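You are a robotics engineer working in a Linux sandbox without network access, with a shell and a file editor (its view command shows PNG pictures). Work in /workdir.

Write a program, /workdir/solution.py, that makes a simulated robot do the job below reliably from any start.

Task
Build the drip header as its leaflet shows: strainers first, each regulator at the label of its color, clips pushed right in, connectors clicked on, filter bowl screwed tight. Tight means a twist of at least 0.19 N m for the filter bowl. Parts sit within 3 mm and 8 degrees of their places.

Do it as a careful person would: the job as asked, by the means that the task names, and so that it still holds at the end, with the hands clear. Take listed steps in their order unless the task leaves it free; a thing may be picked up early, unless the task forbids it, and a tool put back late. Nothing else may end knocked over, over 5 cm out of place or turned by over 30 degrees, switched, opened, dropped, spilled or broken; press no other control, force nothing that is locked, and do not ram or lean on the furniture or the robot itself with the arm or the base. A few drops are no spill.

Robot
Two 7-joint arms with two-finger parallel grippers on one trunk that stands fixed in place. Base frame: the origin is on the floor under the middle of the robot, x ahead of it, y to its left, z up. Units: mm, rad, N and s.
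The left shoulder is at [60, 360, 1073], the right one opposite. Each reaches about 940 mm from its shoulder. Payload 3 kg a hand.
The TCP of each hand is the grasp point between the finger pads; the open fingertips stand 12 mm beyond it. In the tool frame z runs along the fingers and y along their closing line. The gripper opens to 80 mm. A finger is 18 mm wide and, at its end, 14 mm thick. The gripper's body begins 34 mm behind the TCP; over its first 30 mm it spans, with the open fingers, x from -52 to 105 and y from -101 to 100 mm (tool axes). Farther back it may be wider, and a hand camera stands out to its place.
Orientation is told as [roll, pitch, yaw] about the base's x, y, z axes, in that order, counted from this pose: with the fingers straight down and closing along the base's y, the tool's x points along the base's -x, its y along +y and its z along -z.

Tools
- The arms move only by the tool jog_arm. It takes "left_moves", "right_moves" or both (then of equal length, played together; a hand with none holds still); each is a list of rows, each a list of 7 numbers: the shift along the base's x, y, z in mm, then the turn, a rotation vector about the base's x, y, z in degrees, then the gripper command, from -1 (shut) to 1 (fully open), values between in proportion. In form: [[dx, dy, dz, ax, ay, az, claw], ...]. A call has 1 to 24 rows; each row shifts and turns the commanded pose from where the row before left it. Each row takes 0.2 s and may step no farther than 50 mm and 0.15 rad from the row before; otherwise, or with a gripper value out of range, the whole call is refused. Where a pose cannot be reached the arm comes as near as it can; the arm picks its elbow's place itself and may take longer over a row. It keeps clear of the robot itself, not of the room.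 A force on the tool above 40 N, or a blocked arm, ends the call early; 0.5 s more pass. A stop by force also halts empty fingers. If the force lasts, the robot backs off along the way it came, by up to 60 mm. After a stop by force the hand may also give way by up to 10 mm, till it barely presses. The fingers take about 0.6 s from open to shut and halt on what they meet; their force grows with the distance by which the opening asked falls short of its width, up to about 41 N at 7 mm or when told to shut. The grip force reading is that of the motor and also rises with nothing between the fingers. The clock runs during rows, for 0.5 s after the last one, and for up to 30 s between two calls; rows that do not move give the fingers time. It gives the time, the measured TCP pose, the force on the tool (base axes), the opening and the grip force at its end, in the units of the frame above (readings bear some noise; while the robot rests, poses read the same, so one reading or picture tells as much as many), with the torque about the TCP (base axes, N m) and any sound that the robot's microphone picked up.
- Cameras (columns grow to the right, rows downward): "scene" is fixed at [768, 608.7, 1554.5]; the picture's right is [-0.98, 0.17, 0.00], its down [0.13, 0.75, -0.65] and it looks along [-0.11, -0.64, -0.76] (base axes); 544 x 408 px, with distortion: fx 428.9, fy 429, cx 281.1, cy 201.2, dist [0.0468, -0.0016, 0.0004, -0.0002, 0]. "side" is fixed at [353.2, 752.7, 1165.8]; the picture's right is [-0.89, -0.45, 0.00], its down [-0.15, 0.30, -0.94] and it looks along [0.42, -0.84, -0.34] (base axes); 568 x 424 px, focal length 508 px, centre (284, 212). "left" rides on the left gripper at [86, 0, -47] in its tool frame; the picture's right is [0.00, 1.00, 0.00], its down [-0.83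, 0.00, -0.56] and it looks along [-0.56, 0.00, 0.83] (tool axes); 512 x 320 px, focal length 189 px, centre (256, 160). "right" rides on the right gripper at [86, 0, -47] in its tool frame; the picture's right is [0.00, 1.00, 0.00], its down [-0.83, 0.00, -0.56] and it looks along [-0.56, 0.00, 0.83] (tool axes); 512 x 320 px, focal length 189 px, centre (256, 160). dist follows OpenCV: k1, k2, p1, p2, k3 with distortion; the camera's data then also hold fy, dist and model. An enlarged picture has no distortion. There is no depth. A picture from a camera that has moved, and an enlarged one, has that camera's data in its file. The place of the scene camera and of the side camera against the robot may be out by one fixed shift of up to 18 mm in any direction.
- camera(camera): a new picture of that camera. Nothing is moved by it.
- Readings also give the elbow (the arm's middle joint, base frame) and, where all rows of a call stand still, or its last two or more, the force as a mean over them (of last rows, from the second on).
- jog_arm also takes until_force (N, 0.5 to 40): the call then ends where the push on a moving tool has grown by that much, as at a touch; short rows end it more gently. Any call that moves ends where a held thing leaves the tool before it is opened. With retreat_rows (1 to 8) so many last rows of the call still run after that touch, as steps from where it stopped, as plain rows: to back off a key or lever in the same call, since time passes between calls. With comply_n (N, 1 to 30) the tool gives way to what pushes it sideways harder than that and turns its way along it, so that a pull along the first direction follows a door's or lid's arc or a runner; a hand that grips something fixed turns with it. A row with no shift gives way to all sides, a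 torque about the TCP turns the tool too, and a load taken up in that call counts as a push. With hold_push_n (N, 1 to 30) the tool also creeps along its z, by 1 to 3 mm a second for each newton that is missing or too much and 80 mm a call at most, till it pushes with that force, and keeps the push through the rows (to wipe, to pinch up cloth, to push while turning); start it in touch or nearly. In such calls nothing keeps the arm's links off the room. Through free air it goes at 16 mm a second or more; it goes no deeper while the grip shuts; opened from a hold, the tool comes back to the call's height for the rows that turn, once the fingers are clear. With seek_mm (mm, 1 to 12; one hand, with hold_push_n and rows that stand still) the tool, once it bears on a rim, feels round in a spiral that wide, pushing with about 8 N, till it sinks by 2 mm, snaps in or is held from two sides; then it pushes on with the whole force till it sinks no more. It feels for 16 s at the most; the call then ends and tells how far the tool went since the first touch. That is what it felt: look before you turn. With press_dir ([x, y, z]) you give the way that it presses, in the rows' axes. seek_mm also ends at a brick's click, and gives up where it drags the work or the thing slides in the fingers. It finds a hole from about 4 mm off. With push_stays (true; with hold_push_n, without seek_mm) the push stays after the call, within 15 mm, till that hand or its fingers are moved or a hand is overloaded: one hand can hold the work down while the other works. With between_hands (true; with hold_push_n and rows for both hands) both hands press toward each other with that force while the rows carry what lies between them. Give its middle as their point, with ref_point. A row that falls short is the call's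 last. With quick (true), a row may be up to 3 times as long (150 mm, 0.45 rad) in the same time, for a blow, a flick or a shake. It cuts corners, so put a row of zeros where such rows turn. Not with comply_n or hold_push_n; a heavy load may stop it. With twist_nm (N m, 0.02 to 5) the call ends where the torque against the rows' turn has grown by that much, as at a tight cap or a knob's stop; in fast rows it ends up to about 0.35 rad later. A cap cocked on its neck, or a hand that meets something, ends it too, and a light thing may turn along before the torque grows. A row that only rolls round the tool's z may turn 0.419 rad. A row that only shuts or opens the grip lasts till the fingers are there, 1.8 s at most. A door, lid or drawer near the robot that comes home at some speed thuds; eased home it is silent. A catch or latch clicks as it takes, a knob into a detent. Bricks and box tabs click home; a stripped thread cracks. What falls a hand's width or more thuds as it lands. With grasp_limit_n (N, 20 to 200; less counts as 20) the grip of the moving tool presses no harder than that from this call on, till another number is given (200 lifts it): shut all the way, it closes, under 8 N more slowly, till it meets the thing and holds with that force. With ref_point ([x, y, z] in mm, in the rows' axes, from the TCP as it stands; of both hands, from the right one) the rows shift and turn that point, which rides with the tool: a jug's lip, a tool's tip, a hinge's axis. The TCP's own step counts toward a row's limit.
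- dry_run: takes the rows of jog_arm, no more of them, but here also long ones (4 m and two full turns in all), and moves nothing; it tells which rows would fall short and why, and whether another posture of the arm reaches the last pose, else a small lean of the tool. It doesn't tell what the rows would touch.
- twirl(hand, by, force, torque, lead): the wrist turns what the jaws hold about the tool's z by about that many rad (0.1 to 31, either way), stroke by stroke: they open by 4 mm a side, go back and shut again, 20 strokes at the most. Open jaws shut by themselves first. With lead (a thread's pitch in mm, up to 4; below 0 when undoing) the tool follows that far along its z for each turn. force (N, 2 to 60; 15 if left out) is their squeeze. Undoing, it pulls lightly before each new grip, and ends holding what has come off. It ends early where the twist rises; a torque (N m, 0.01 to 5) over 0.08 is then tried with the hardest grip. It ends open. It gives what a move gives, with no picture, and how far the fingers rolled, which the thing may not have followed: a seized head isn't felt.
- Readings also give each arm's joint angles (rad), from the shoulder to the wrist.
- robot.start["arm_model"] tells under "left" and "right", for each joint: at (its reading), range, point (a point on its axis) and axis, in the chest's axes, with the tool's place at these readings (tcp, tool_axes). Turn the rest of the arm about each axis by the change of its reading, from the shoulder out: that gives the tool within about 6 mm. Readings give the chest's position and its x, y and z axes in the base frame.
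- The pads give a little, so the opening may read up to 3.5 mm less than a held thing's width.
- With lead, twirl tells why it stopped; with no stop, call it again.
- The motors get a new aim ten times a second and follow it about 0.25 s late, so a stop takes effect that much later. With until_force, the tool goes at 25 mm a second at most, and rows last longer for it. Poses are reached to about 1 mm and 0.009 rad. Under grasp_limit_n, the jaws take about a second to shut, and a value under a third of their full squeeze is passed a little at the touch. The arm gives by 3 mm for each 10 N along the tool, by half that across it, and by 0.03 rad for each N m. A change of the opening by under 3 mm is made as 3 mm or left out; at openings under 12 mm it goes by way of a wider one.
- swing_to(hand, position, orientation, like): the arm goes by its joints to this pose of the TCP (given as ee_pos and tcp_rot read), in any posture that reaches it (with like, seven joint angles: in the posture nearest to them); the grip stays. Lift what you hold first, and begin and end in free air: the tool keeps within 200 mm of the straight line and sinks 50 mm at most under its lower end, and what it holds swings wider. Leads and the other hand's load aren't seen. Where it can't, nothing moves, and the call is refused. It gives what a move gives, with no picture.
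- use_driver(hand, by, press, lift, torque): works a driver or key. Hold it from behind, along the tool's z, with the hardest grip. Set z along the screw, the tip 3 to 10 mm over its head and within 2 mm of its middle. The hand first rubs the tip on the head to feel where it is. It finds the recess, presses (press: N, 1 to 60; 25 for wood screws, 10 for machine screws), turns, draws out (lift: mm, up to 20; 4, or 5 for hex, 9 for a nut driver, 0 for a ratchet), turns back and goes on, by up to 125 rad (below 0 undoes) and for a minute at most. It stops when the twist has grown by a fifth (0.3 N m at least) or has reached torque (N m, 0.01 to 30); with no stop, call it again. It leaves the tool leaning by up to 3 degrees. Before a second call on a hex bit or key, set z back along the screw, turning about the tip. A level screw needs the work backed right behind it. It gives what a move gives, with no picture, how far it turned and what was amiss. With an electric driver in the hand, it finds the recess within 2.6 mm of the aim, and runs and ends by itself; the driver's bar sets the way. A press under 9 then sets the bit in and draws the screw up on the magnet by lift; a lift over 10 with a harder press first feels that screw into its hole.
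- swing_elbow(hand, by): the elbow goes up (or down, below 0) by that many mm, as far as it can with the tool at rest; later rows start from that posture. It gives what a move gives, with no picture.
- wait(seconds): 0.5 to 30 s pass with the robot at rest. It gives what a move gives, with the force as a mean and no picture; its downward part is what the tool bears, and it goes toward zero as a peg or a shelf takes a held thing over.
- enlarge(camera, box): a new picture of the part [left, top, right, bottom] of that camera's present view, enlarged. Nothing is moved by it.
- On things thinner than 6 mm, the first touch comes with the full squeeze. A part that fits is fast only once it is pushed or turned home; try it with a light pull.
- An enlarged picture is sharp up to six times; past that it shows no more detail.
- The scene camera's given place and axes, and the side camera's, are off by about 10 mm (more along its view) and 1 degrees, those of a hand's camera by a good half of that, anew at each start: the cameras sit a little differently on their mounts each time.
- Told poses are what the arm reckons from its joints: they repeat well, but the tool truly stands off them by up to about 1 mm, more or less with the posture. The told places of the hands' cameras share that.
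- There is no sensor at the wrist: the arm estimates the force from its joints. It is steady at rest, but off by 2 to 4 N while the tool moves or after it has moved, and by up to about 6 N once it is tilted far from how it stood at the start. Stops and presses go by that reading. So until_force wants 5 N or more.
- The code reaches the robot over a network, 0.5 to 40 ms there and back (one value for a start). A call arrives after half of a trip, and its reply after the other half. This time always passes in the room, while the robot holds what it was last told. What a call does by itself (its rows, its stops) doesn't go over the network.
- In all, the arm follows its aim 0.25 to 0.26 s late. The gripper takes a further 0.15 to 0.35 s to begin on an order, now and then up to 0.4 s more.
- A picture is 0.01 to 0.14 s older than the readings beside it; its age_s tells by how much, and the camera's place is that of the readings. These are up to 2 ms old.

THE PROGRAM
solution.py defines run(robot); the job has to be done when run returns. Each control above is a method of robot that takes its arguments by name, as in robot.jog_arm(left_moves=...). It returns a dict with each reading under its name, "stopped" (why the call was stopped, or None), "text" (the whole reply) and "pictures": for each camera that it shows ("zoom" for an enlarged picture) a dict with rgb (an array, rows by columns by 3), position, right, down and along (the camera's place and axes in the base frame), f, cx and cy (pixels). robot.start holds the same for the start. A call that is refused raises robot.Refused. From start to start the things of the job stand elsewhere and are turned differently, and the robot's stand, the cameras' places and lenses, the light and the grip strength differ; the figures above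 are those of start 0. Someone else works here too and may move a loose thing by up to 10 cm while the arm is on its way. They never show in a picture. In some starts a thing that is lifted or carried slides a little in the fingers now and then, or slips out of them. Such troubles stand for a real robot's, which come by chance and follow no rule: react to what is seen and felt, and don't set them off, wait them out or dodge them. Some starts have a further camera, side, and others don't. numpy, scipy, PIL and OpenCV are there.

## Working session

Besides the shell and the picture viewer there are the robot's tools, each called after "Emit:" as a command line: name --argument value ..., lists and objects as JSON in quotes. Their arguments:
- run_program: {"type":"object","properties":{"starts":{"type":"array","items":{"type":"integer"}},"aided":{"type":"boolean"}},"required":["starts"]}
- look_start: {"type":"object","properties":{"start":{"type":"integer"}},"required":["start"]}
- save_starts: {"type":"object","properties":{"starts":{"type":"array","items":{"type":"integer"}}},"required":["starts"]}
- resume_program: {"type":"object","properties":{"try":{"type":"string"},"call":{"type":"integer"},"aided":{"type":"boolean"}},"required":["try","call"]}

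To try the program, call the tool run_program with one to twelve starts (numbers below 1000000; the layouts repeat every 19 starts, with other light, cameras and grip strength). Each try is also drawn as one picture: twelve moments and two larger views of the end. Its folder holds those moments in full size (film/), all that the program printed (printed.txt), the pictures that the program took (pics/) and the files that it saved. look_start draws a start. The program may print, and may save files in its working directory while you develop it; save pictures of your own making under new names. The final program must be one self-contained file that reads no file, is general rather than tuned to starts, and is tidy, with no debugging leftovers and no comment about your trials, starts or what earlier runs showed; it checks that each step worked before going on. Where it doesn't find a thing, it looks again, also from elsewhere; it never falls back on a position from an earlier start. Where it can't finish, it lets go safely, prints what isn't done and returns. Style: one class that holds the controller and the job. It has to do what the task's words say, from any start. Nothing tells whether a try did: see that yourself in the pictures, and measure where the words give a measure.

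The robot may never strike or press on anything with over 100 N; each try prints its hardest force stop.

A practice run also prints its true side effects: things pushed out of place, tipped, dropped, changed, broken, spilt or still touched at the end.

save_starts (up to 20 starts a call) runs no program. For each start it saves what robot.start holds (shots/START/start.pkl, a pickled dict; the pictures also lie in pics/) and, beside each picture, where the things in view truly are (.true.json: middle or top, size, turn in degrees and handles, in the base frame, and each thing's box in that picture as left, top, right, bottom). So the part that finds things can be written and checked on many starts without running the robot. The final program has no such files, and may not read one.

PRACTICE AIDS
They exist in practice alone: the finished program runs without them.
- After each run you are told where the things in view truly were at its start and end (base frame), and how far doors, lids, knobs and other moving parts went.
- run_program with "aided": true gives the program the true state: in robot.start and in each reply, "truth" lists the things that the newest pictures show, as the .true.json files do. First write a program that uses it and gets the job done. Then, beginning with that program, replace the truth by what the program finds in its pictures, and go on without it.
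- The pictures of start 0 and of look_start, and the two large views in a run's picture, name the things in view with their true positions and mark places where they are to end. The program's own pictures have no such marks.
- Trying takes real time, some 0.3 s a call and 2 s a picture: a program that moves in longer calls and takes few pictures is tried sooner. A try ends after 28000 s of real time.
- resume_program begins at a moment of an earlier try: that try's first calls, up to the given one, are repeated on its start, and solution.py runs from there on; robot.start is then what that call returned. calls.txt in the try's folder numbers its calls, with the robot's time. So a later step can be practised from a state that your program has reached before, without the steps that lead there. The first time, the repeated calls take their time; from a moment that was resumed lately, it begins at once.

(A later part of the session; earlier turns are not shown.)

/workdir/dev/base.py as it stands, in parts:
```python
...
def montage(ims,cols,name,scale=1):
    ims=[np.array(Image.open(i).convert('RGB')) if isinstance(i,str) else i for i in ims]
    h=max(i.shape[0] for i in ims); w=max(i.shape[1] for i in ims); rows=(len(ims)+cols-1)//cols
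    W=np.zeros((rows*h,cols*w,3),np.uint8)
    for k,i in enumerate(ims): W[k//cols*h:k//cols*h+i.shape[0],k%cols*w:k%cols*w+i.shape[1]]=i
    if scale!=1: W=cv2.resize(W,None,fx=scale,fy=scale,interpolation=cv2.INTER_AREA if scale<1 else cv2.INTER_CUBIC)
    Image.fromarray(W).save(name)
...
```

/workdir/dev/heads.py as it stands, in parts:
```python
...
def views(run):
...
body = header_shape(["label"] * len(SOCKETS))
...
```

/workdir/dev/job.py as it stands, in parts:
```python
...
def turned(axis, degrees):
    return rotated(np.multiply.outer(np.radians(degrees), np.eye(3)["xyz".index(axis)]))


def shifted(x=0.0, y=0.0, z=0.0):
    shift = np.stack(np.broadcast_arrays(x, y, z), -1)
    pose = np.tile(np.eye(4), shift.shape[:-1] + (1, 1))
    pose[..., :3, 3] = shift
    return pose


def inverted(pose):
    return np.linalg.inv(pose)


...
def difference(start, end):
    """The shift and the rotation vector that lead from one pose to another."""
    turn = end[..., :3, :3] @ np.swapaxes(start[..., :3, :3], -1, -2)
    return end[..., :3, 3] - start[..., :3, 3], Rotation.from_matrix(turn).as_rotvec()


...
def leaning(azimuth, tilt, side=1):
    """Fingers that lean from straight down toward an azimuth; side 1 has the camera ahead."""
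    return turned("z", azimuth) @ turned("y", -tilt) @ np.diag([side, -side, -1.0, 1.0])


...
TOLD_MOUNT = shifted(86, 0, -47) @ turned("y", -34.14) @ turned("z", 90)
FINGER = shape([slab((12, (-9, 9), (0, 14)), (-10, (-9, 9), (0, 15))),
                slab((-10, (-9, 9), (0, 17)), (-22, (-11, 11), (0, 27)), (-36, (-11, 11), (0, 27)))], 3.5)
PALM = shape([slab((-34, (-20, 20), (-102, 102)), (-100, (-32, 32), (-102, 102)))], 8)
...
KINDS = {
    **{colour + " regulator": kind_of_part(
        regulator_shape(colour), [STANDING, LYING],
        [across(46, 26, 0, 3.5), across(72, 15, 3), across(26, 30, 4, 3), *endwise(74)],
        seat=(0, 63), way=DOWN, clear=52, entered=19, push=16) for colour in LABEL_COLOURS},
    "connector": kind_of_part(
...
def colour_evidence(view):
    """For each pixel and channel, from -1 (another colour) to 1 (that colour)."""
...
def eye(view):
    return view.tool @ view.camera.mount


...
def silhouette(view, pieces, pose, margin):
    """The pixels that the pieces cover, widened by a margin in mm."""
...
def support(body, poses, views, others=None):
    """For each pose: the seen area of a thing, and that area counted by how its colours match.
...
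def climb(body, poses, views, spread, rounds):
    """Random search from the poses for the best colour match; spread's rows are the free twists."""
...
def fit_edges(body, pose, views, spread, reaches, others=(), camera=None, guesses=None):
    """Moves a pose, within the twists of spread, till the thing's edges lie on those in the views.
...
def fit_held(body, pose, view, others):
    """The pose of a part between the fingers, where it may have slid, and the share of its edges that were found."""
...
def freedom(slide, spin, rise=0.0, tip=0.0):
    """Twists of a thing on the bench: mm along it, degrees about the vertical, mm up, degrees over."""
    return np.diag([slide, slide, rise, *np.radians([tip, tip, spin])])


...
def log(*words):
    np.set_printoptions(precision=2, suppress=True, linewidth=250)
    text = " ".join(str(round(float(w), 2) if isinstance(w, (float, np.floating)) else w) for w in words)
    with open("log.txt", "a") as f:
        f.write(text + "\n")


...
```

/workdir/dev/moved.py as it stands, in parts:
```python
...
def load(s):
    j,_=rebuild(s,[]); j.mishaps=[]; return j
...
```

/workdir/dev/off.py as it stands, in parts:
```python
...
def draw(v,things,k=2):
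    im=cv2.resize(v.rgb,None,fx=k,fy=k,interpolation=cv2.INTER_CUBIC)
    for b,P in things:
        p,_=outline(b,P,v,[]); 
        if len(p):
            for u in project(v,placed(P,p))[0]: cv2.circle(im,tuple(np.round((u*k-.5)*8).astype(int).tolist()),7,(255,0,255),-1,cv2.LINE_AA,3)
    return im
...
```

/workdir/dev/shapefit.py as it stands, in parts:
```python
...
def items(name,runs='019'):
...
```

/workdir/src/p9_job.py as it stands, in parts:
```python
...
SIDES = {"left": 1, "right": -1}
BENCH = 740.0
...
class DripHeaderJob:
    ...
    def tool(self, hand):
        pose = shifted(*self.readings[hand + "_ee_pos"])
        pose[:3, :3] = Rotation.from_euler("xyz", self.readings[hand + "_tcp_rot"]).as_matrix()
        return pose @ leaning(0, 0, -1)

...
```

View /tmp/b.png

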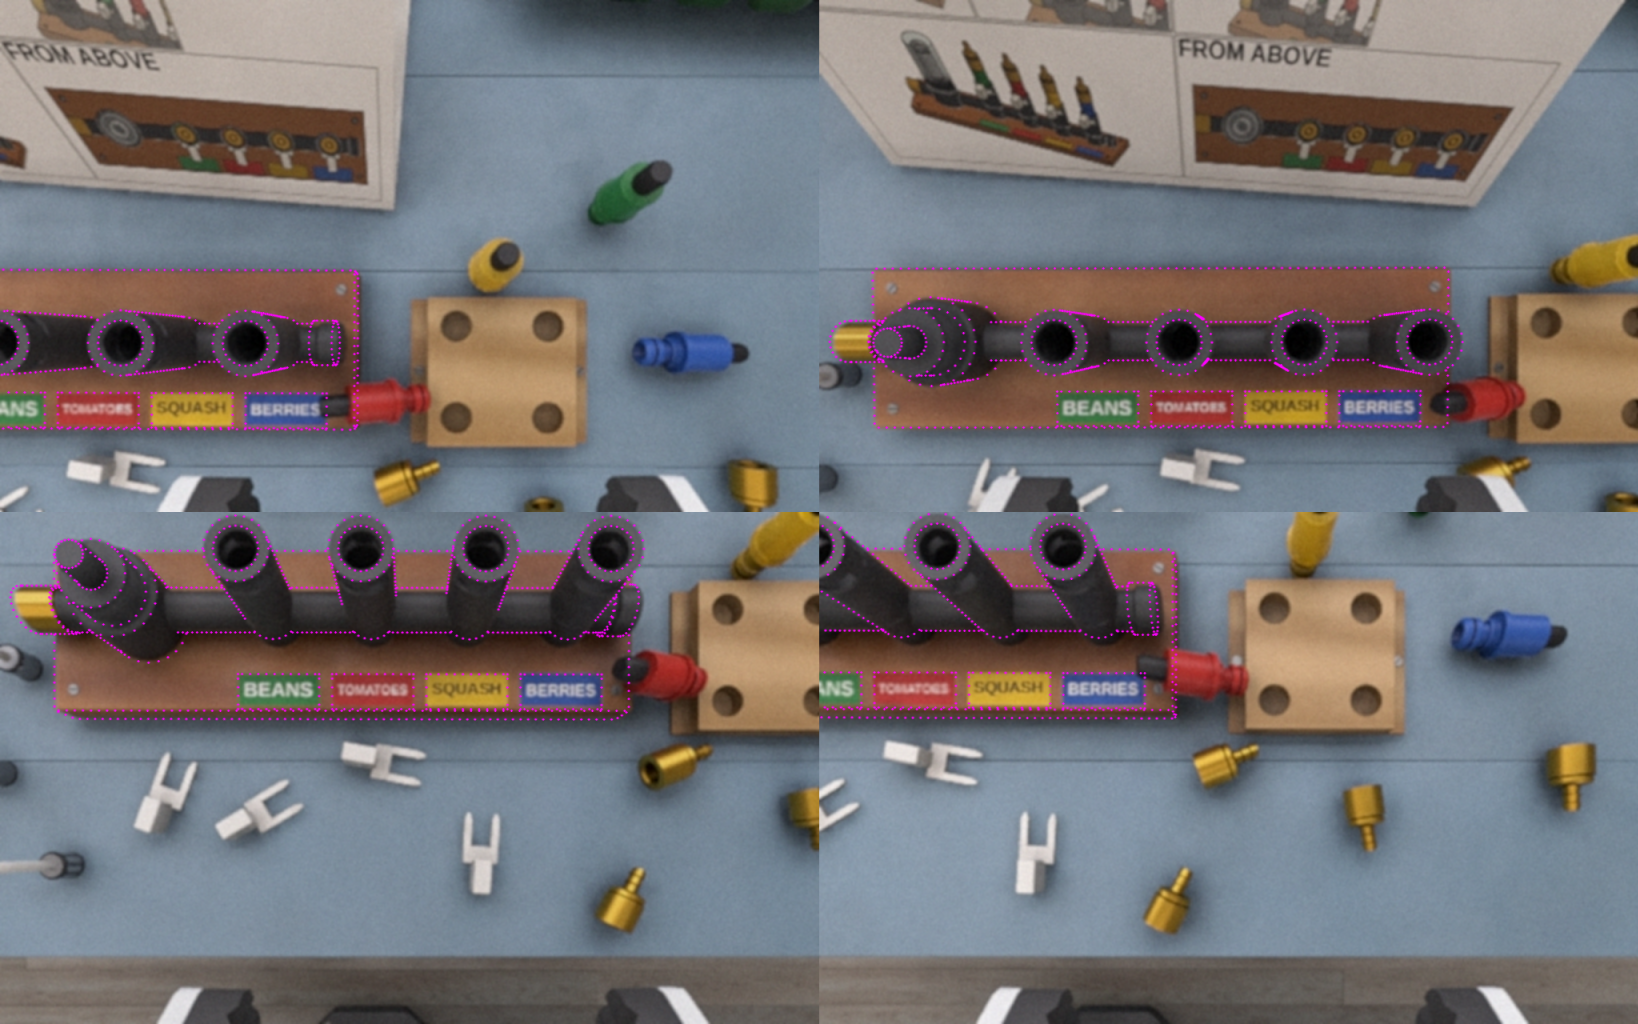

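View /tmp/a.png

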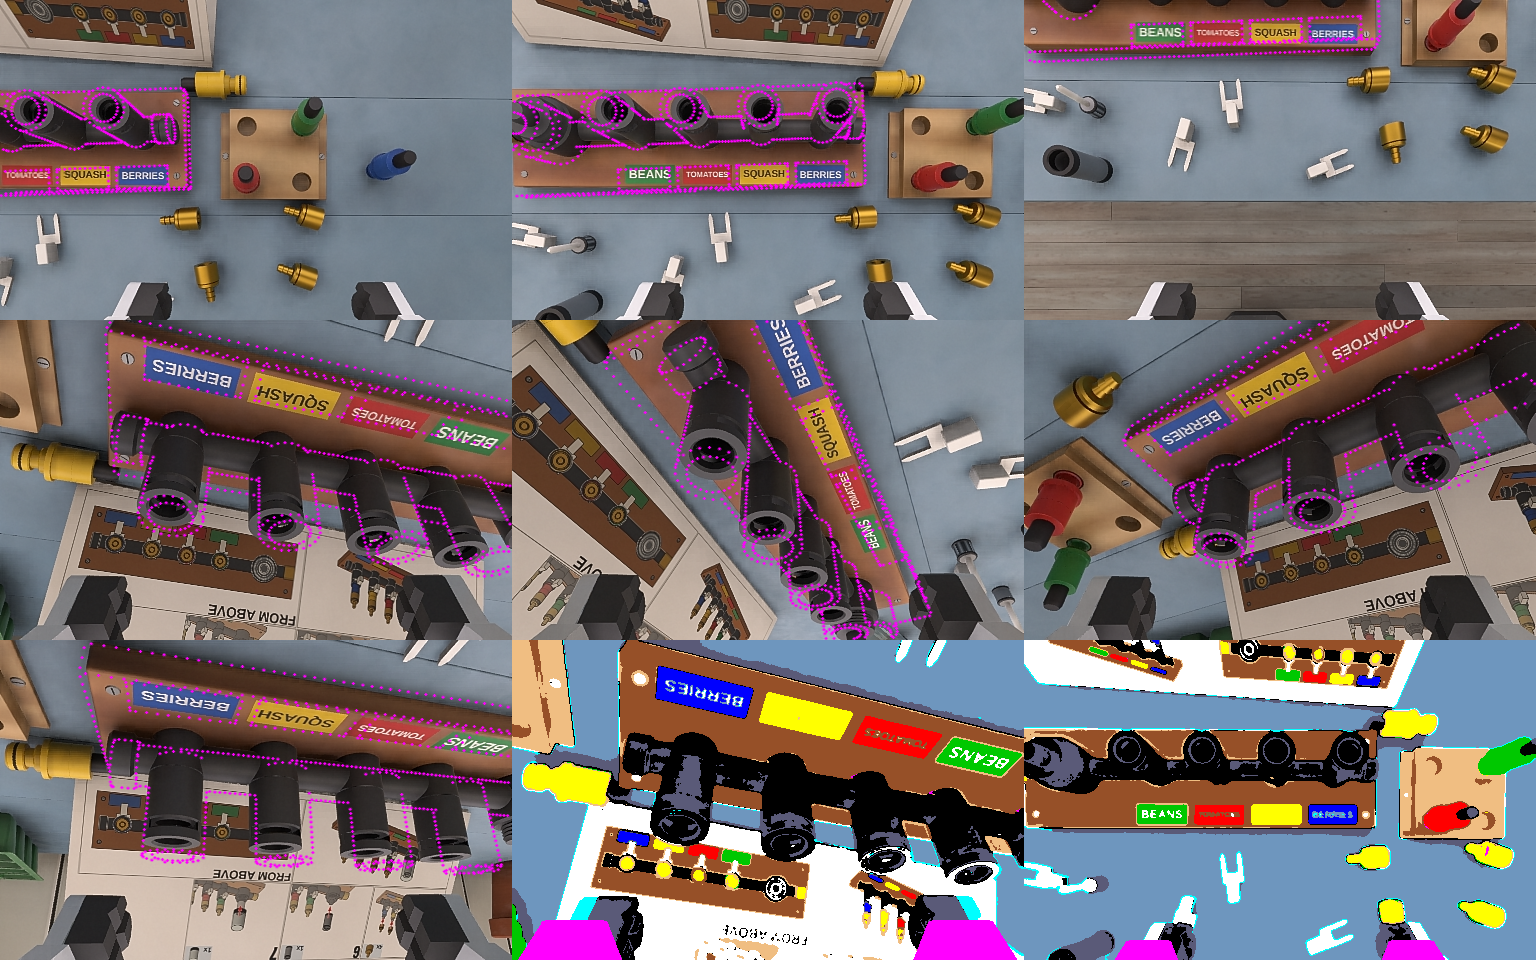

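```bash
cd /workdir && ls runs/045_start76/pics/*.png | xargs -n1 basename | sed 's/_zoom.png//' | tr '\n' ' '; echo; ls runs/045_start92/pics/*.png | xargs -n1 basename | sed 's/_zoom.png//' | tr '\n' ' '; echo; grep enlarge runs/045_start76/calls.txt | cut -d' ' -f1 | tr '\n' ' '; echo;  grep enlarge runs/045_start92/calls.txt | cut -d' ' -f1 | tr '\n' ' '
```

```text
000_left.png 000_right.png 000_scene.png 000_side.png 005 009 012 014 016 019 024 028 031 033 035 038 042 045 047 051 056 062 064 067 070 075 078 080 090 099 1001 1003 1005 101 104 108 118 127 129 134 137 149 158 160 166 168 179 188 190 192 194 204 214 216 221 223 233 241 243 247 251 259 269 271 276 278 287 297 299 303 306 316 326 328 330 332 343 352 354 357 359 364 366 369 372 374 376 378 380 385 388 390 392 394 396 400 403 412 422 424 427 429 439 449 451 454 456 465 476 478 480 482 485 488 490 492 494 497 500 503 505 507 509 511 514 516 526 534 536 539 541 550 557 559 562 564 575 581 583 591 599 601 605 608 610 612 614 616 619 622 624 626 628 630 634 636 639 641 643 645 648 650 653 655 657 659 663 666 668 670 672 674 677 680 682 684 686 688 692 695 697 699 701 703 706 709 711 713 715 717 721 723 726 728 730 732 735 737 740 742 744 746 749 753 755 757 759 761 764 767 769 771 773 775 778 781 783 785 788 790 793 796 798 800 802 804 807 809 812 814 816 818 822 824 827 829 831 833 836 839 841 843 845 847 850 853 855 857 859 861 865 868 870 872 874 876 879 882 884 886 888 890 893 895 898 900 903 905 908 910 913 915 917 919 922 925 927 929 931 933 936 939 941 943 946 948 951 954 956 958 960 962 965 968 970 972 974 976 979 981 985 987 989 991 994 996 999 
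000_left.png 000_right.png 000_scene.png 000_side.png 006 010 013 015 017 020 025 029 032 034 036 039 043 046 048 052 057 063 065 068 071 076 081 084 097 106 108 114 116 126 133 135 140 143 154 163 165 169 173 185 194 196 201 205 214 220 222 233 243 245 249 253 265 274 276 281 283 292 302 304 308 312 323 333 335 339 341 352 361 363 365 367 376 383 385 387 389 398 407 409 415 417 429 433 435 437 439 441 444 447 449 451 453 455 459 461 464 466 469 471 473 475 478 480 484 486 488 490 493 495 506 514 517 519 521 523 525 529 532 534 536 538 540 543 545 553 561 564 566 568 570 572 576 579 581 583 585 587 590 592 603 612 614 616 619 627 637 639 643 645 654 662 664 668 670 681 683 686 689 691 693 695 697 700 704 706 708 710 712 715 717 730 733 736 738 740 742 745 748 750 752 754 756 759 761 771 779 781 784 786 796 805 807 811 815 825 833 835 906 908 
4 7 9 11 13 15 18 21 23 25 27 29 32 34 36 39 43 47 49 51 54 58 60 62 70 78 80 82 86 94 102 104 108 111 122 130 132 137 139 149 157 159 161 163 172 181 183 187 189 198 206 208 211 215 223 232 234 238 240 249 258 260 264 266 276 285 287 289 291 301 310 312 315 317 321 323 326 329 331 333 335 337 341 344 346 348 350 352 355 358 367 376 378 381 383 393 402 404 407 409 418 428 430 432 434 437 440 442 444 446 448 451 454 456 458 460 462 464 466 476 484 486 489 491 499 506 508 511 513 523 529 531 539 547 549 552 555 557 559 561 563 566 569 571 573 575 577 580 582 585 587 589 591 594 596 599 601 603 605 608 611 613 615 617 619 622 625 627 629 631 633 636 639 641 643 645 647 650 653 655 657 659 661 664 666 669 671 673 675 678 680 683 685 687 689 692 695 697 699 701 703 706 709 711 713 715 717 720 723 725 727 729 731 734 737 739 741 743 745 748 750 753 755 757 759 762 764 767 769 771 773 776 779 781 783 785 787 790 793 795 797 799 801 804 807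 809 811 813 815 818 821 823 825 827 829 832 834 837 839 841 843 846 848 851 853 855 857 860 863 865 867 869 871 874 877 879 881 883 885 888 891 893 895 897 899 902 905 907 909 911 913 916 918 921 923 925 927 930 932 935 937 939 941 
4 7 9 11 13 15 18 21 23 25 27 29 32 34 36 39 43 47 49 51 54 58 62 65 75 83 85 90 92 100 106 108 112 115 125 133 135 138 142 153 161 163 167 171 179 185 187 197 206 208 211 215 226 235 237 241 243 252 261 263 267 270 281 290 292 296 298 308 317 319 321 323 331 338 340 342 344 352 361 363 368 370 382 385 387 389 391 393 396 399 401 403 405 407 410 412 415 417 420 422 424 426 429 431 434 436 438 440 443 445 455 463 466 468 470 472 474 477 480 482 484 486 488 491 493 500 508 511 513 515 517 519 522 525 527 529 531 533 536 538 548 557 559 561 564 572 581 583 587 589 598 606 608 611 613 624 626 629 632 634 636 638 640 643 646 648 650 652 654 657 659 672 675 677 679 681 683 686 689 691 693 695 697 700 702 711 719 721 724 726 736 745 747 751 755 764 772 774 843 845 
```

```bash
cd /workdir && cat > dev/bycall.py <<'EOF'
import sys,glob,cv2,os,numpy as np
from base import montage
def picture(run,call):
    pics=sorted(glob.glob(run+'/pics/*_zoom.png'),key=lambda f:int(os.path.basename(f).split('_')[0]))
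    calls=[int(l.split()[0]) for l in open(run+'/calls.txt') if 'enlarge' in l]
    return pics[calls.index(call)]
if __name__=='__main__':
    run=glob.glob(f'/workdir/runs/{sys.argv[2]}*')[0]; ims=[]
    for k in sys.argv[3:]:
        im=cv2.imread(picture(run,int(k)))[...,::-1].copy(); cv2.putText(im,k,(5,20),0,.7,(255,255,0),2); ims.append(im)
    montage(ims,2 if len(ims) in (2,4) else 3,sys.argv[1])
EOF
python3 dev/bycall.py /tmp/p76.png 045_start76 407 409 418 428 430 432 && python3 dev/bycall.py /tmp/p92.png 045_start92 611 613 624 626 657 659
```

```text
(no output)
```

View /tmp/p76.png

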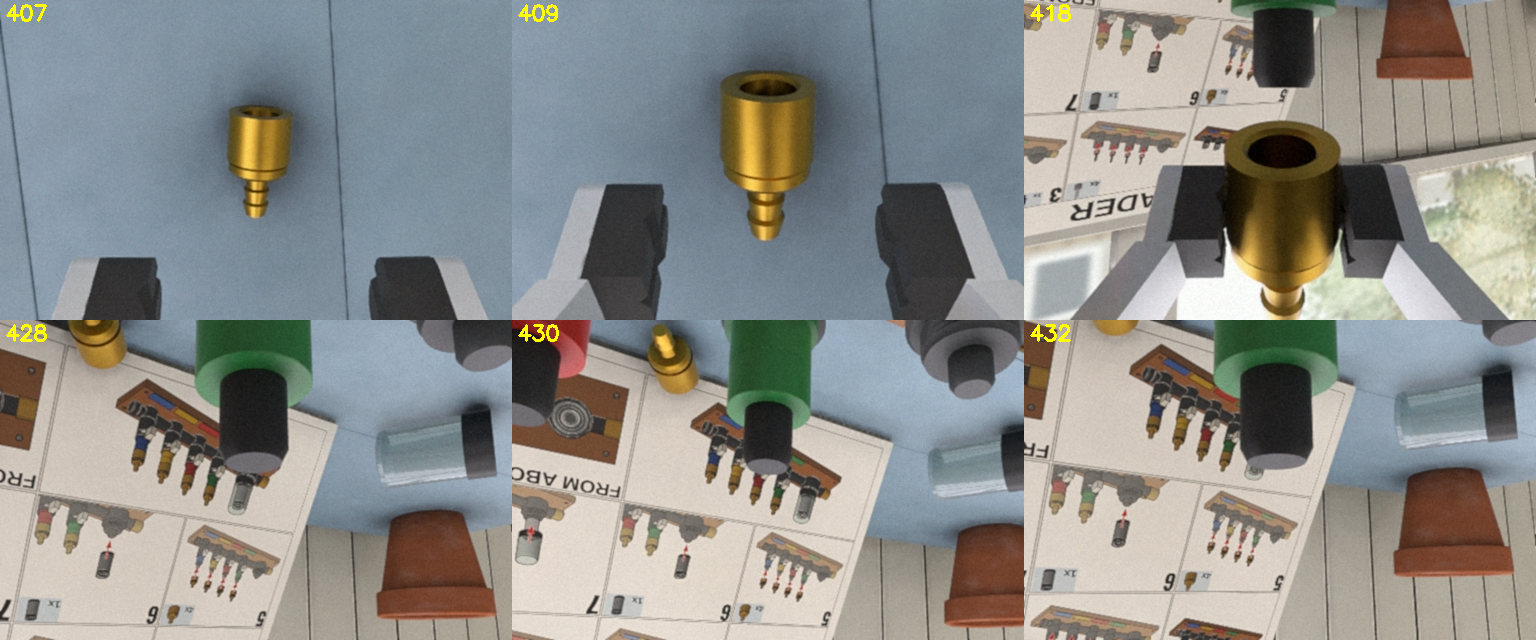

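View /tmp/p92.png

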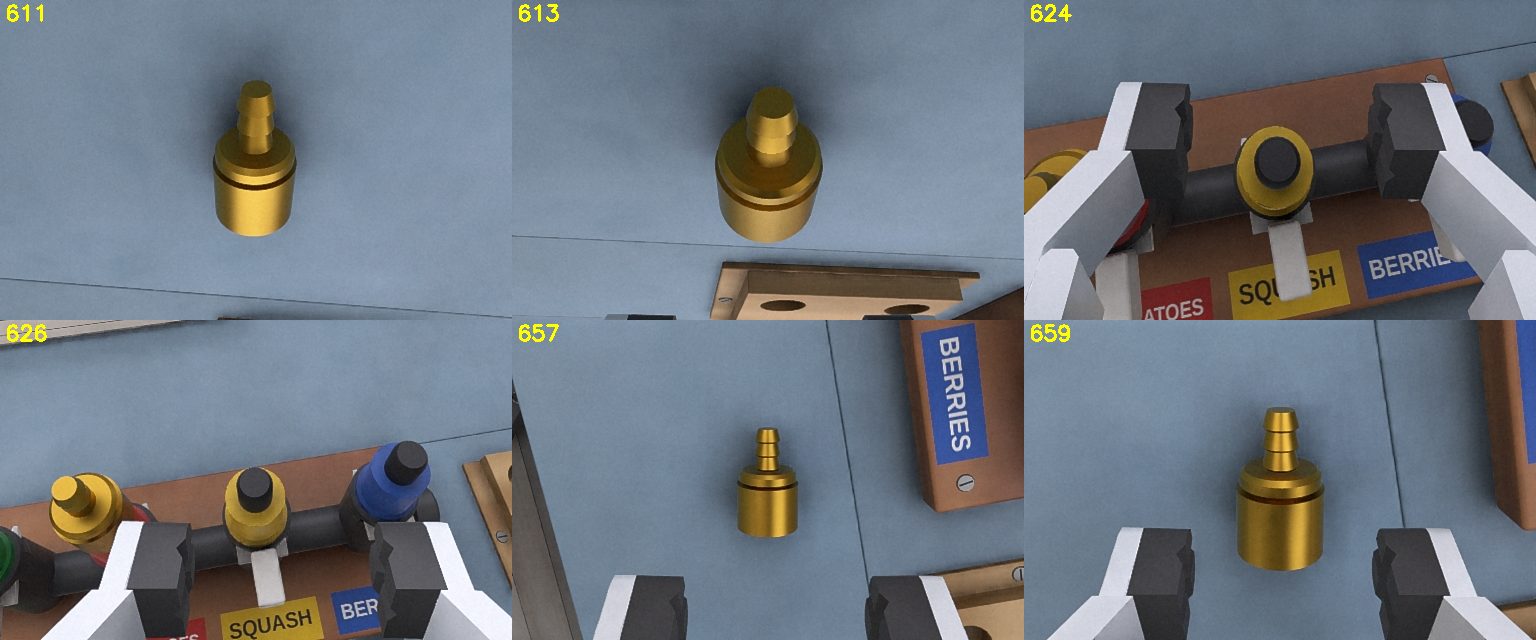

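```bash
cd /workdir && cat > solution.py <<'EOF'
import numpy as np, cv2
def run(robot):
    s = robot.start
    print(s["text"][:900])
    a = robot.enlarge(camera="right", box=[128, 80, 384, 240])["pictures"]["zoom"]["rgb"]
    p = robot.camera(camera="scene")["pictures"]["scene"]
    d = np.array(s["right_ee_pos"]) - p["position"]
    u, v = p["f"] * d @ np.array(p["right"]) / (d @ np.array(p["along"])) + p["cx"], p["f"] * d @ np.array(p["down"]) / (d @ np.array(p["along"])) + p["cy"]
    b = robot.enlarge(camera="scene", box=[u - 48, v - 36, u + 48, v + 36])["pictures"]["zoom"]["rgb"]
    cv2.imwrite("both.png", np.hstack([a, cv2.resize(b, (427, 320))])[..., ::-1])
EOF
```

```text
(no output)
```

Emit:
resume_program --try "045_start76" --call 422

```text
start 76: the program ran to its end; ended at 870 s after 3 calls; force stops 0; side effects: drip connector is still touched; picture: runs/046_start76/film.png
truly, at the start (base frame, mm): mesh strainer middle [715.0, 183.0, 769.0], turned -63.0 degrees; green flow regulator middle [877.0, -457.0, 777.0], turned -88.0 degrees; locking clip middle [592.0, 121.0, 749.0], turned -57.0 degrees; mesh strainer middle [607.0, 186.0, 769.0], turned 81.0 degrees; red flow regulator middle [723.0, -318.0, 781.0], turned -90.0 degrees; locking clip middle [599.0, 5.0, 749.0], turned -123.0 degrees; mesh strainer middle [653.0, 240.0, 769.0], turned 64.0 degrees; yellow flow regulator middle [787.0, -318.0, 781.0], turned -90.0 degrees; locking clip middle [618.0, -90.0, 749.0], turned 16.0 degrees; mesh strainer middle [621.0, 308.0, 769.0], turned -49.0 degrees; blue flow regulator middle [723.0, -382.0, 781.0], turned -90.0 degrees; locking clip middle [615.0, -186.0, 749.0], turned 68.0 degrees; filter screen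 middle [725.0, 282.0, 770.0], turned -137.0 degrees; hose connector middle [707.0, -256.0, 753.0], turned 77.0 degrees; hose connector middle [634.0, -339.0, 753.0], turned 130.0 degrees; hose connector middle [613.0, -266.0, 753.0], turned 15.0 degrees
truly, at the end (base frame, mm): mesh strainer middle [775.0, -135.0, 813.0], turned -77.0 degrees; green flow regulator middle [774.0, -5.0, 840.0], turned -63.0 degrees; locking clip middle [763.0, -71.0, 825.0], turned -89.0 degrees; mesh strainer middle [776.0, -200.0, 813.0], turned 49.0 degrees; red flow regulator middle [775.0, -70.0, 840.0], turned 18.0 degrees; locking clip middle [763.0, -5.0, 825.0], turned -90.0 degrees; mesh strainer middle [775.0, -5.0, 813.0], turned 40.0 degrees; yellow flow regulator middle [774.0, -135.0, 840.0], turned 167.0 degrees; locking clip middle [762.0, -200.0, 825.0], turned -90.0 degrees; mesh strainer middle [775.0, -70.0, 813.0], turned 101.0 degrees; blue flow regulator middle [776.0, -200.0, 840.0], turned 144.0 degrees; locking clip middle [762.0, -134.0, 825.0], turned -90.0 degrees; filter screen middle [725.0, 282.0, 770.0], turned -137.0 degrees; hose connector middle [707.0, -256.0, 753.0], turned 77.0 degrees; hose connector middle [634.0, -339.0, 753.0], turned 130.0 degrees; hose connector middle [613.0, -266.0, 753.0], turned 15.0 degrees
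time: 869.4
left_ee_pos: [429.9, 520.3, 1060.5]
left_tcp_rot: [0.0, -0.346, -0.007]
left_force: [-0.9, -1.8, -0.4]
left_mean force: [-0.87, -1.85, -0.36]
left_wrist_torque: [0.25, -0.09, -0.14]
left_opening: 25.1
left_finger_force: 0.0
left_joint angles: [-0.726, -0.602, 0.288, 2.745, 0.49, 0.721, -0.799]
left_elbow: [-10.0, 266.9, 1378.0]
right_ee_pos: [770.8, -5.2, 888.6]
right_tcp_rot: [-0.014, -0.766, 0.534]
right_force: [-0.5, -0.1, 1.3]
right_mean force: [-0.52, -0.16, 1.37]
right_wrist_torque: [0.08, -0.35, -0.01]
right_opening: 26.1
right_finger_force: 35.0
right_joint angles: [0.361, 0.82, 0.086, 1.658, -0.215, -0.099, 0.087]
right_elbow: [326.1, -252.0, 1227.9]
right joints allow a turn about the tool's z of: [3.142, -4.538]
chest position: [-0.1, 0.2, 1073.0]
chest axes: [[1.0, 0.0, 0.0], [0.0, 1.0, 0.0], [0.0, 0.0, 1.0]]
```

Emit:
resume_program --try "045_start76" --call 424

```text
start 76: the program ran to its end; ended at 875 s after 3 calls; force stops 0; side effects: drip connector is still touched; picture: runs/047_start76/film.png
truly, at the start (base frame, mm): mesh strainer middle [715.0, 183.0, 769.0], turned -63.0 degrees; green flow regulator middle [877.0, -457.0, 777.0], turned -88.0 degrees; locking clip middle [592.0, 121.0, 749.0], turned -57.0 degrees; mesh strainer middle [607.0, 186.0, 769.0], turned 81.0 degrees; red flow regulator middle [723.0, -318.0, 781.0], turned -90.0 degrees; locking clip middle [599.0, 5.0, 749.0], turned -123.0 degrees; mesh strainer middle [653.0, 240.0, 769.0], turned 64.0 degrees; yellow flow regulator middle [787.0, -318.0, 781.0], turned -90.0 degrees; locking clip middle [618.0, -90.0, 749.0], turned 16.0 degrees; mesh strainer middle [621.0, 308.0, 769.0], turned -49.0 degrees; blue flow regulator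 middle [723.0, -382.0, 781.0], turned -90.0 degrees; locking clip middle [615.0, -186.0, 749.0], turned 68.0 degrees; filter screen middle [725.0, 282.0, 770.0], turned -137.0 degrees; hose connector middle [707.0, -256.0, 753.0], turned 77.0 degrees; hose connector middle [634.0, -339.0, 753.0], turned 130.0 degrees; hose connector middle [613.0, -266.0, 753.0], turned 15.0 degrees
truly, at the end (base frame, mm): green flow regulator middle [774.0, -5.0, 840.0], turned -63.0 degrees; locking clip middle [763.0, -71.0, 825.0], turned -89.0 degrees; red flow regulator middle [775.0, -70.0, 840.0], turned 18.0 degrees; locking clip middle [763.0, -5.0, 825.0], turned -90.0 degrees; yellow flow regulator middle [774.0, -135.0, 840.0], turned 167.0 degrees; locking clip middle [762.0, -200.0, 825.0], turned -90.0 degrees; blue flow regulator middle [776.0, -200.0, 840.0], turned 144.0 degrees; locking clip middle [762.0, -134.0, 825.0], turned -90.0 degrees; filter screen middle [725.0, 282.0, 770.0], turned -137.0 degrees; hose connector middle [707.0, -256.0, 753.0], turned 77.0 degrees; hose connector middle [634.0, -339.0, 753.0], turned 130.0 degrees; hose connector middle [613.0, -266.0, 753.0], turned 15.0 degrees; hose connector middle [781.0, -1.0, 890.0], turned 121.0 degrees; filter bowl middle [927.0, 257.0, 765.0], turned -31.0 degrees; drip header leaflet middle [1041.0, -30.0, 873.0], turned -94.0 degrees
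time: 874.6
left_ee_pos: [429.8, 520.3, 1060.5]
left_tcp_rot: [0.0, -0.346, -0.007]
left_force: [-0.9, -1.7, -0.3]
left_wrist_torque: [0.23, -0.18, -0.2]
left_opening: 25.1
left_finger_force: 0.1
left_joint angles: [-0.726, -0.602, 0.288, 2.745, 0.49, 0.721, -0.799]
left_elbow: [-10.1, 266.9, 1378.0]
right_ee_pos: [771.5, -5.1, 886.7]
right_tcp_rot: [-0.005, -0.77, 0.529]
right_force: [-1.7, -1.9, 2.4]
right_wrist_torque: [0.13, -0.32, 0.06]
right_opening: 25.7
right_finger_force: 35.3
right_joint angles: [0.353, 0.829, 0.096, 1.653, -0.213, -0.105, 0.082]
right_elbow: [328.0, -253.1, 1226.1]
right joints allow a turn about the tool's z of: [3.142, -4.538]
chest position: [-0.2, 0.2, 1073.0]
chest axes: [[1.0, 0.0, 0.0001], [0.0, 1.0, 0.0], [-0.0001, 0.0, 1.0]]
stopped in row 15 (right hand): the force on the tool changed by as much as was asked; the commanded pose now lies on the row's
```

```bash
cd /workdir && python3 -c "
import cv2,numpy as np
cv2.imwrite('/tmp/a.png',np.vstack([cv2.imread(f'runs/04{k}_start76/both.png') for k in (6,7)]))"
```

```text
(no output)
```

View /tmp/a.png

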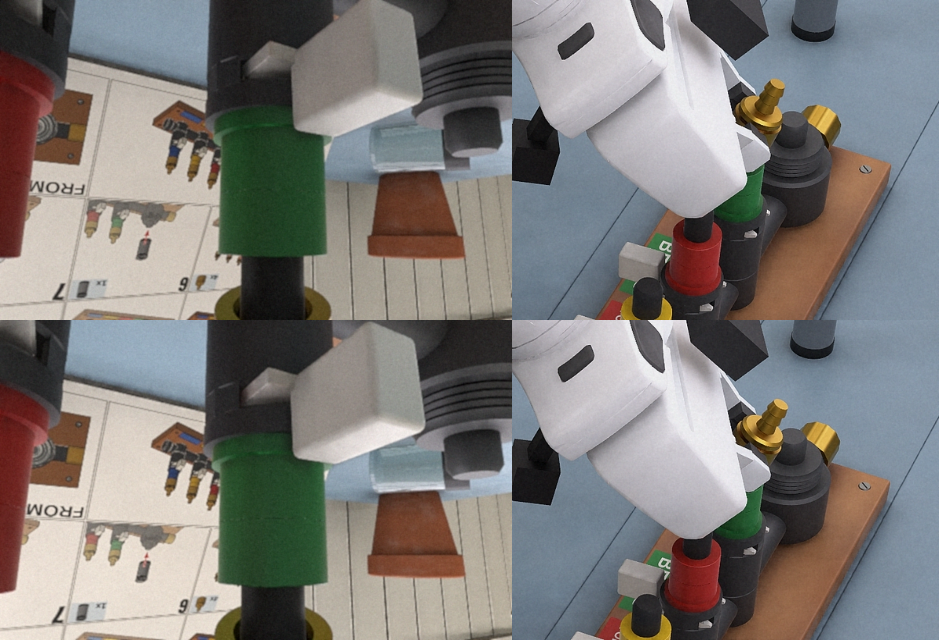

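```bash
cd /workdir && cat > dev/pushes.py <<'EOF'
import glob,re,collections,numpy as np
D=collections.defaultdict(list)
for f in sorted(glob.glob('/workdir/runs/0[2-9]*/log.txt')):
    kind=None; seq=[]
    for l in open(f):
        w=l.split()
        if w[0]=='ERRAND': kind=w[3] if w[3] not in('green','red','yellow','blue') else 'regulator'; seq=[]; t=w[1]
        elif w[0] in('eased','pushed'): seq.append((w[0][0],float(w[1]),'click' in l))
        elif w[0]=='seated' and seq:
            fits=[tuple(map(float,re.split('[:/]',x))) for x in w[1:5]]
            best=max(fits,key=lambda x:x[2]+x[1]/2-abs(x[0])/100)
            D[kind].append((f.split('/')[-2],t,seq,best)); seq=[]
for k,v in D.items():
    last=np.array([s[2][-1][1] for s in v]); print(k,len(v),'last',np.percentile(last,[0,5,50,95,100]),'clicks',sum(any(x[2] for x in s[2]) for s in v),'eased',np.percentile([s[2][0][1] for s in v],[0,5,50,95,100]),
       'col',np.percentile([s[3][1] for s in v],[0,2,10,50]).round(2),'edge',np.percentile([s[3][2] for s in v],[0,2,10,50]).round(2))
    for s in v:
        if k!='strainer' and (s[2][-1][1]>2.5 or s[3][0]>2.5 or len(s[2])>3): print('   ',s)
EOF
python3 dev/pushes.py | cut -c1-220; grep -h "pushed" runs/043_start91/log.txt | cut -c1-120
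```

```text
 pushed 0.65 [-0.9 -1.9 -0.7] []
 pushed 0.92 [-1.3 -2.3 -1.2] []
 pushed 0.59 [0.3 0.5 1.1] []
 pushed 0.46 [-0.6 -0.6  0.5] []
 pushed 0.06 [-1.5 -0.8 -0.3] []
 pushed 0.17 [-2.8 -2.5 -3.9] []
 pushed 0.1 [-2.1 -1.1  0.8] []
 pushed -0.34 [-3.3 -1.9 -0.4] []
 pushed -0.19 [ 0.1 -3.6  2.1] ['heard: snap']
 pushed 0.14 [-0.6 -4.   1.2] ['heard: snap']
 pushed -0.08 [ 0.4 -3.   0.6] ['heard: snap']
 pushed -0.34 [0.6 0.  4.4] ['heard: snap']
 pushed 0.86 [ 0.4 -0.4  3. ] []Traceback (most recent call last):
  File "/workdir/dev/pushes.py", line 7, in <module>
    if w[0]=='ERRAND': kind=w[3] if w[3] not in('green','red','yellow','blue') else 'regulator'; seq=[]; t=w[1]
                                    ~^^^
IndexError: list index out of range
```

```bash
cd /workdir && cat > dev/replay.py <<'EOF'
# views of a run of the final build, with the cameras fitted anew
from heads import *
from bycall import picture
def calibrate(run):
    V,cams=views(run); H={}
    x, y, yaw = (axis.ravel() for axis in np.meshgrid(range(650, 1000, 30), range(-250, 400, 40), (-20, 0, 20)))
    rough = climb(body, shifted(x, y, BENCH) @ turned("z", yaw), [v for v in V[:12] if abs(v.tool[1, 3]) < 350], freedom(20, 8), 8)
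    for hand in SIDES:
        own=[v for v in V[:12] if v.hand==hand and support(body, rough[None], [v])[0][0] > 12000]+[v for v in V[12:] if v.hand==hand]
        guesses = [climb(body, rough[None], [view], freedom(8,2,5), 8) for view in own]
        H[hand], edges = fit_edges(body, rough, own, freedom(10, 2, 10),(3, 3, 2.5, 2, 2, 1.5, 1.5, 1, 1), (), cams[hand], guesses)
    return cams,H
def view_of(run,call,hand,cams,opening):
    p=picture(run,call); d=json.load(open(p[:-3]+'json'))
    E=np.eye(4); E[:3,:3]=Rotation.from_matrix(np.c_[d['right'],d['down'],d['along']]).as_matrix(); E[:3,3]=d['position']
    v=Record(hand=hand,camera=cams[hand],tool=E@inverted(TOLD_MOUNT),f=d['f'],centre=np.array([d['cx'],d['cy']]),rgb=cv2.imread(p)[...,::-1].copy())
    v.smooth=cv2.GaussianBlur(v.rgb.astype(np.float32),(0,0),.7)
    v.own_hand=[Record(body=FINGER,pose=v.tool@turned('z',a)@shifted(y=opening/2)) for a in(0,180)]+[Record(body=PALM,pose=v.tool)]; v.open=~np.any([silhouette(v,e.body.pieces,e.pose,1) for e in v.own_hand],0)
    v.evidence=colour_evidence(v); return v
EOF
cat > /tmp/h.py <<'EOF'
from replay import *
run='/workdir/runs/045_start76'
cams,H=calibrate(run); print(H['right'][:3,3])
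v=view_of(run,418,'right',cams,26.1); print(v.tool)
K=KINDS['connector']; ims=[]
for z in (17,8):
    for tilt in (45,):
        g=shifted(-3.5,0,z)@leaning(0,tilt,-1); P=v.tool@inverted(g); print(z,tilt,P[:3,2],P[:3,3])
        pose,e=fit_held(K.body,P,v,[]); print(e,difference(P,pose)[0],np.degrees(difference(P,pose)[1]),pose[:3,2],(inverted(v.tool)@pose)[:3,3])
        ims+=[draw(v,[(K.body,P)],2),draw(v,[(K.body,pose)],2)]
montage([i[150:,300:800] for i in ims],4,'/tmp/a.png')
EOF
dev/py /tmp/h.py
```

```text
[774.25  -3.32 741.54]
[[ -0.62  -0.5    0.61 770.74]
 [ -0.36   0.87   0.35  -5.88]
 [ -0.7    0.    -0.71 909.34]
 [  0.     0.     0.     1.  ]]
17 45 [0. 0. 1.] [773.7   -4.17 892.32]
0.5609756097560976 [-1.26 -0.4   0.35] [-1.56  3.13 -0.01] [0.06 0.03 1.  ] [10.22  0.28 13.34]
8 45 [0. 0. 1.] [773.73  -4.15 901.32]
0.5217391304347826 [2.89 2.22 2.11] [-0.47  1.24 -0.01] [0.03 0.01 1.  ] [-0.86  0.47  9.18]
```

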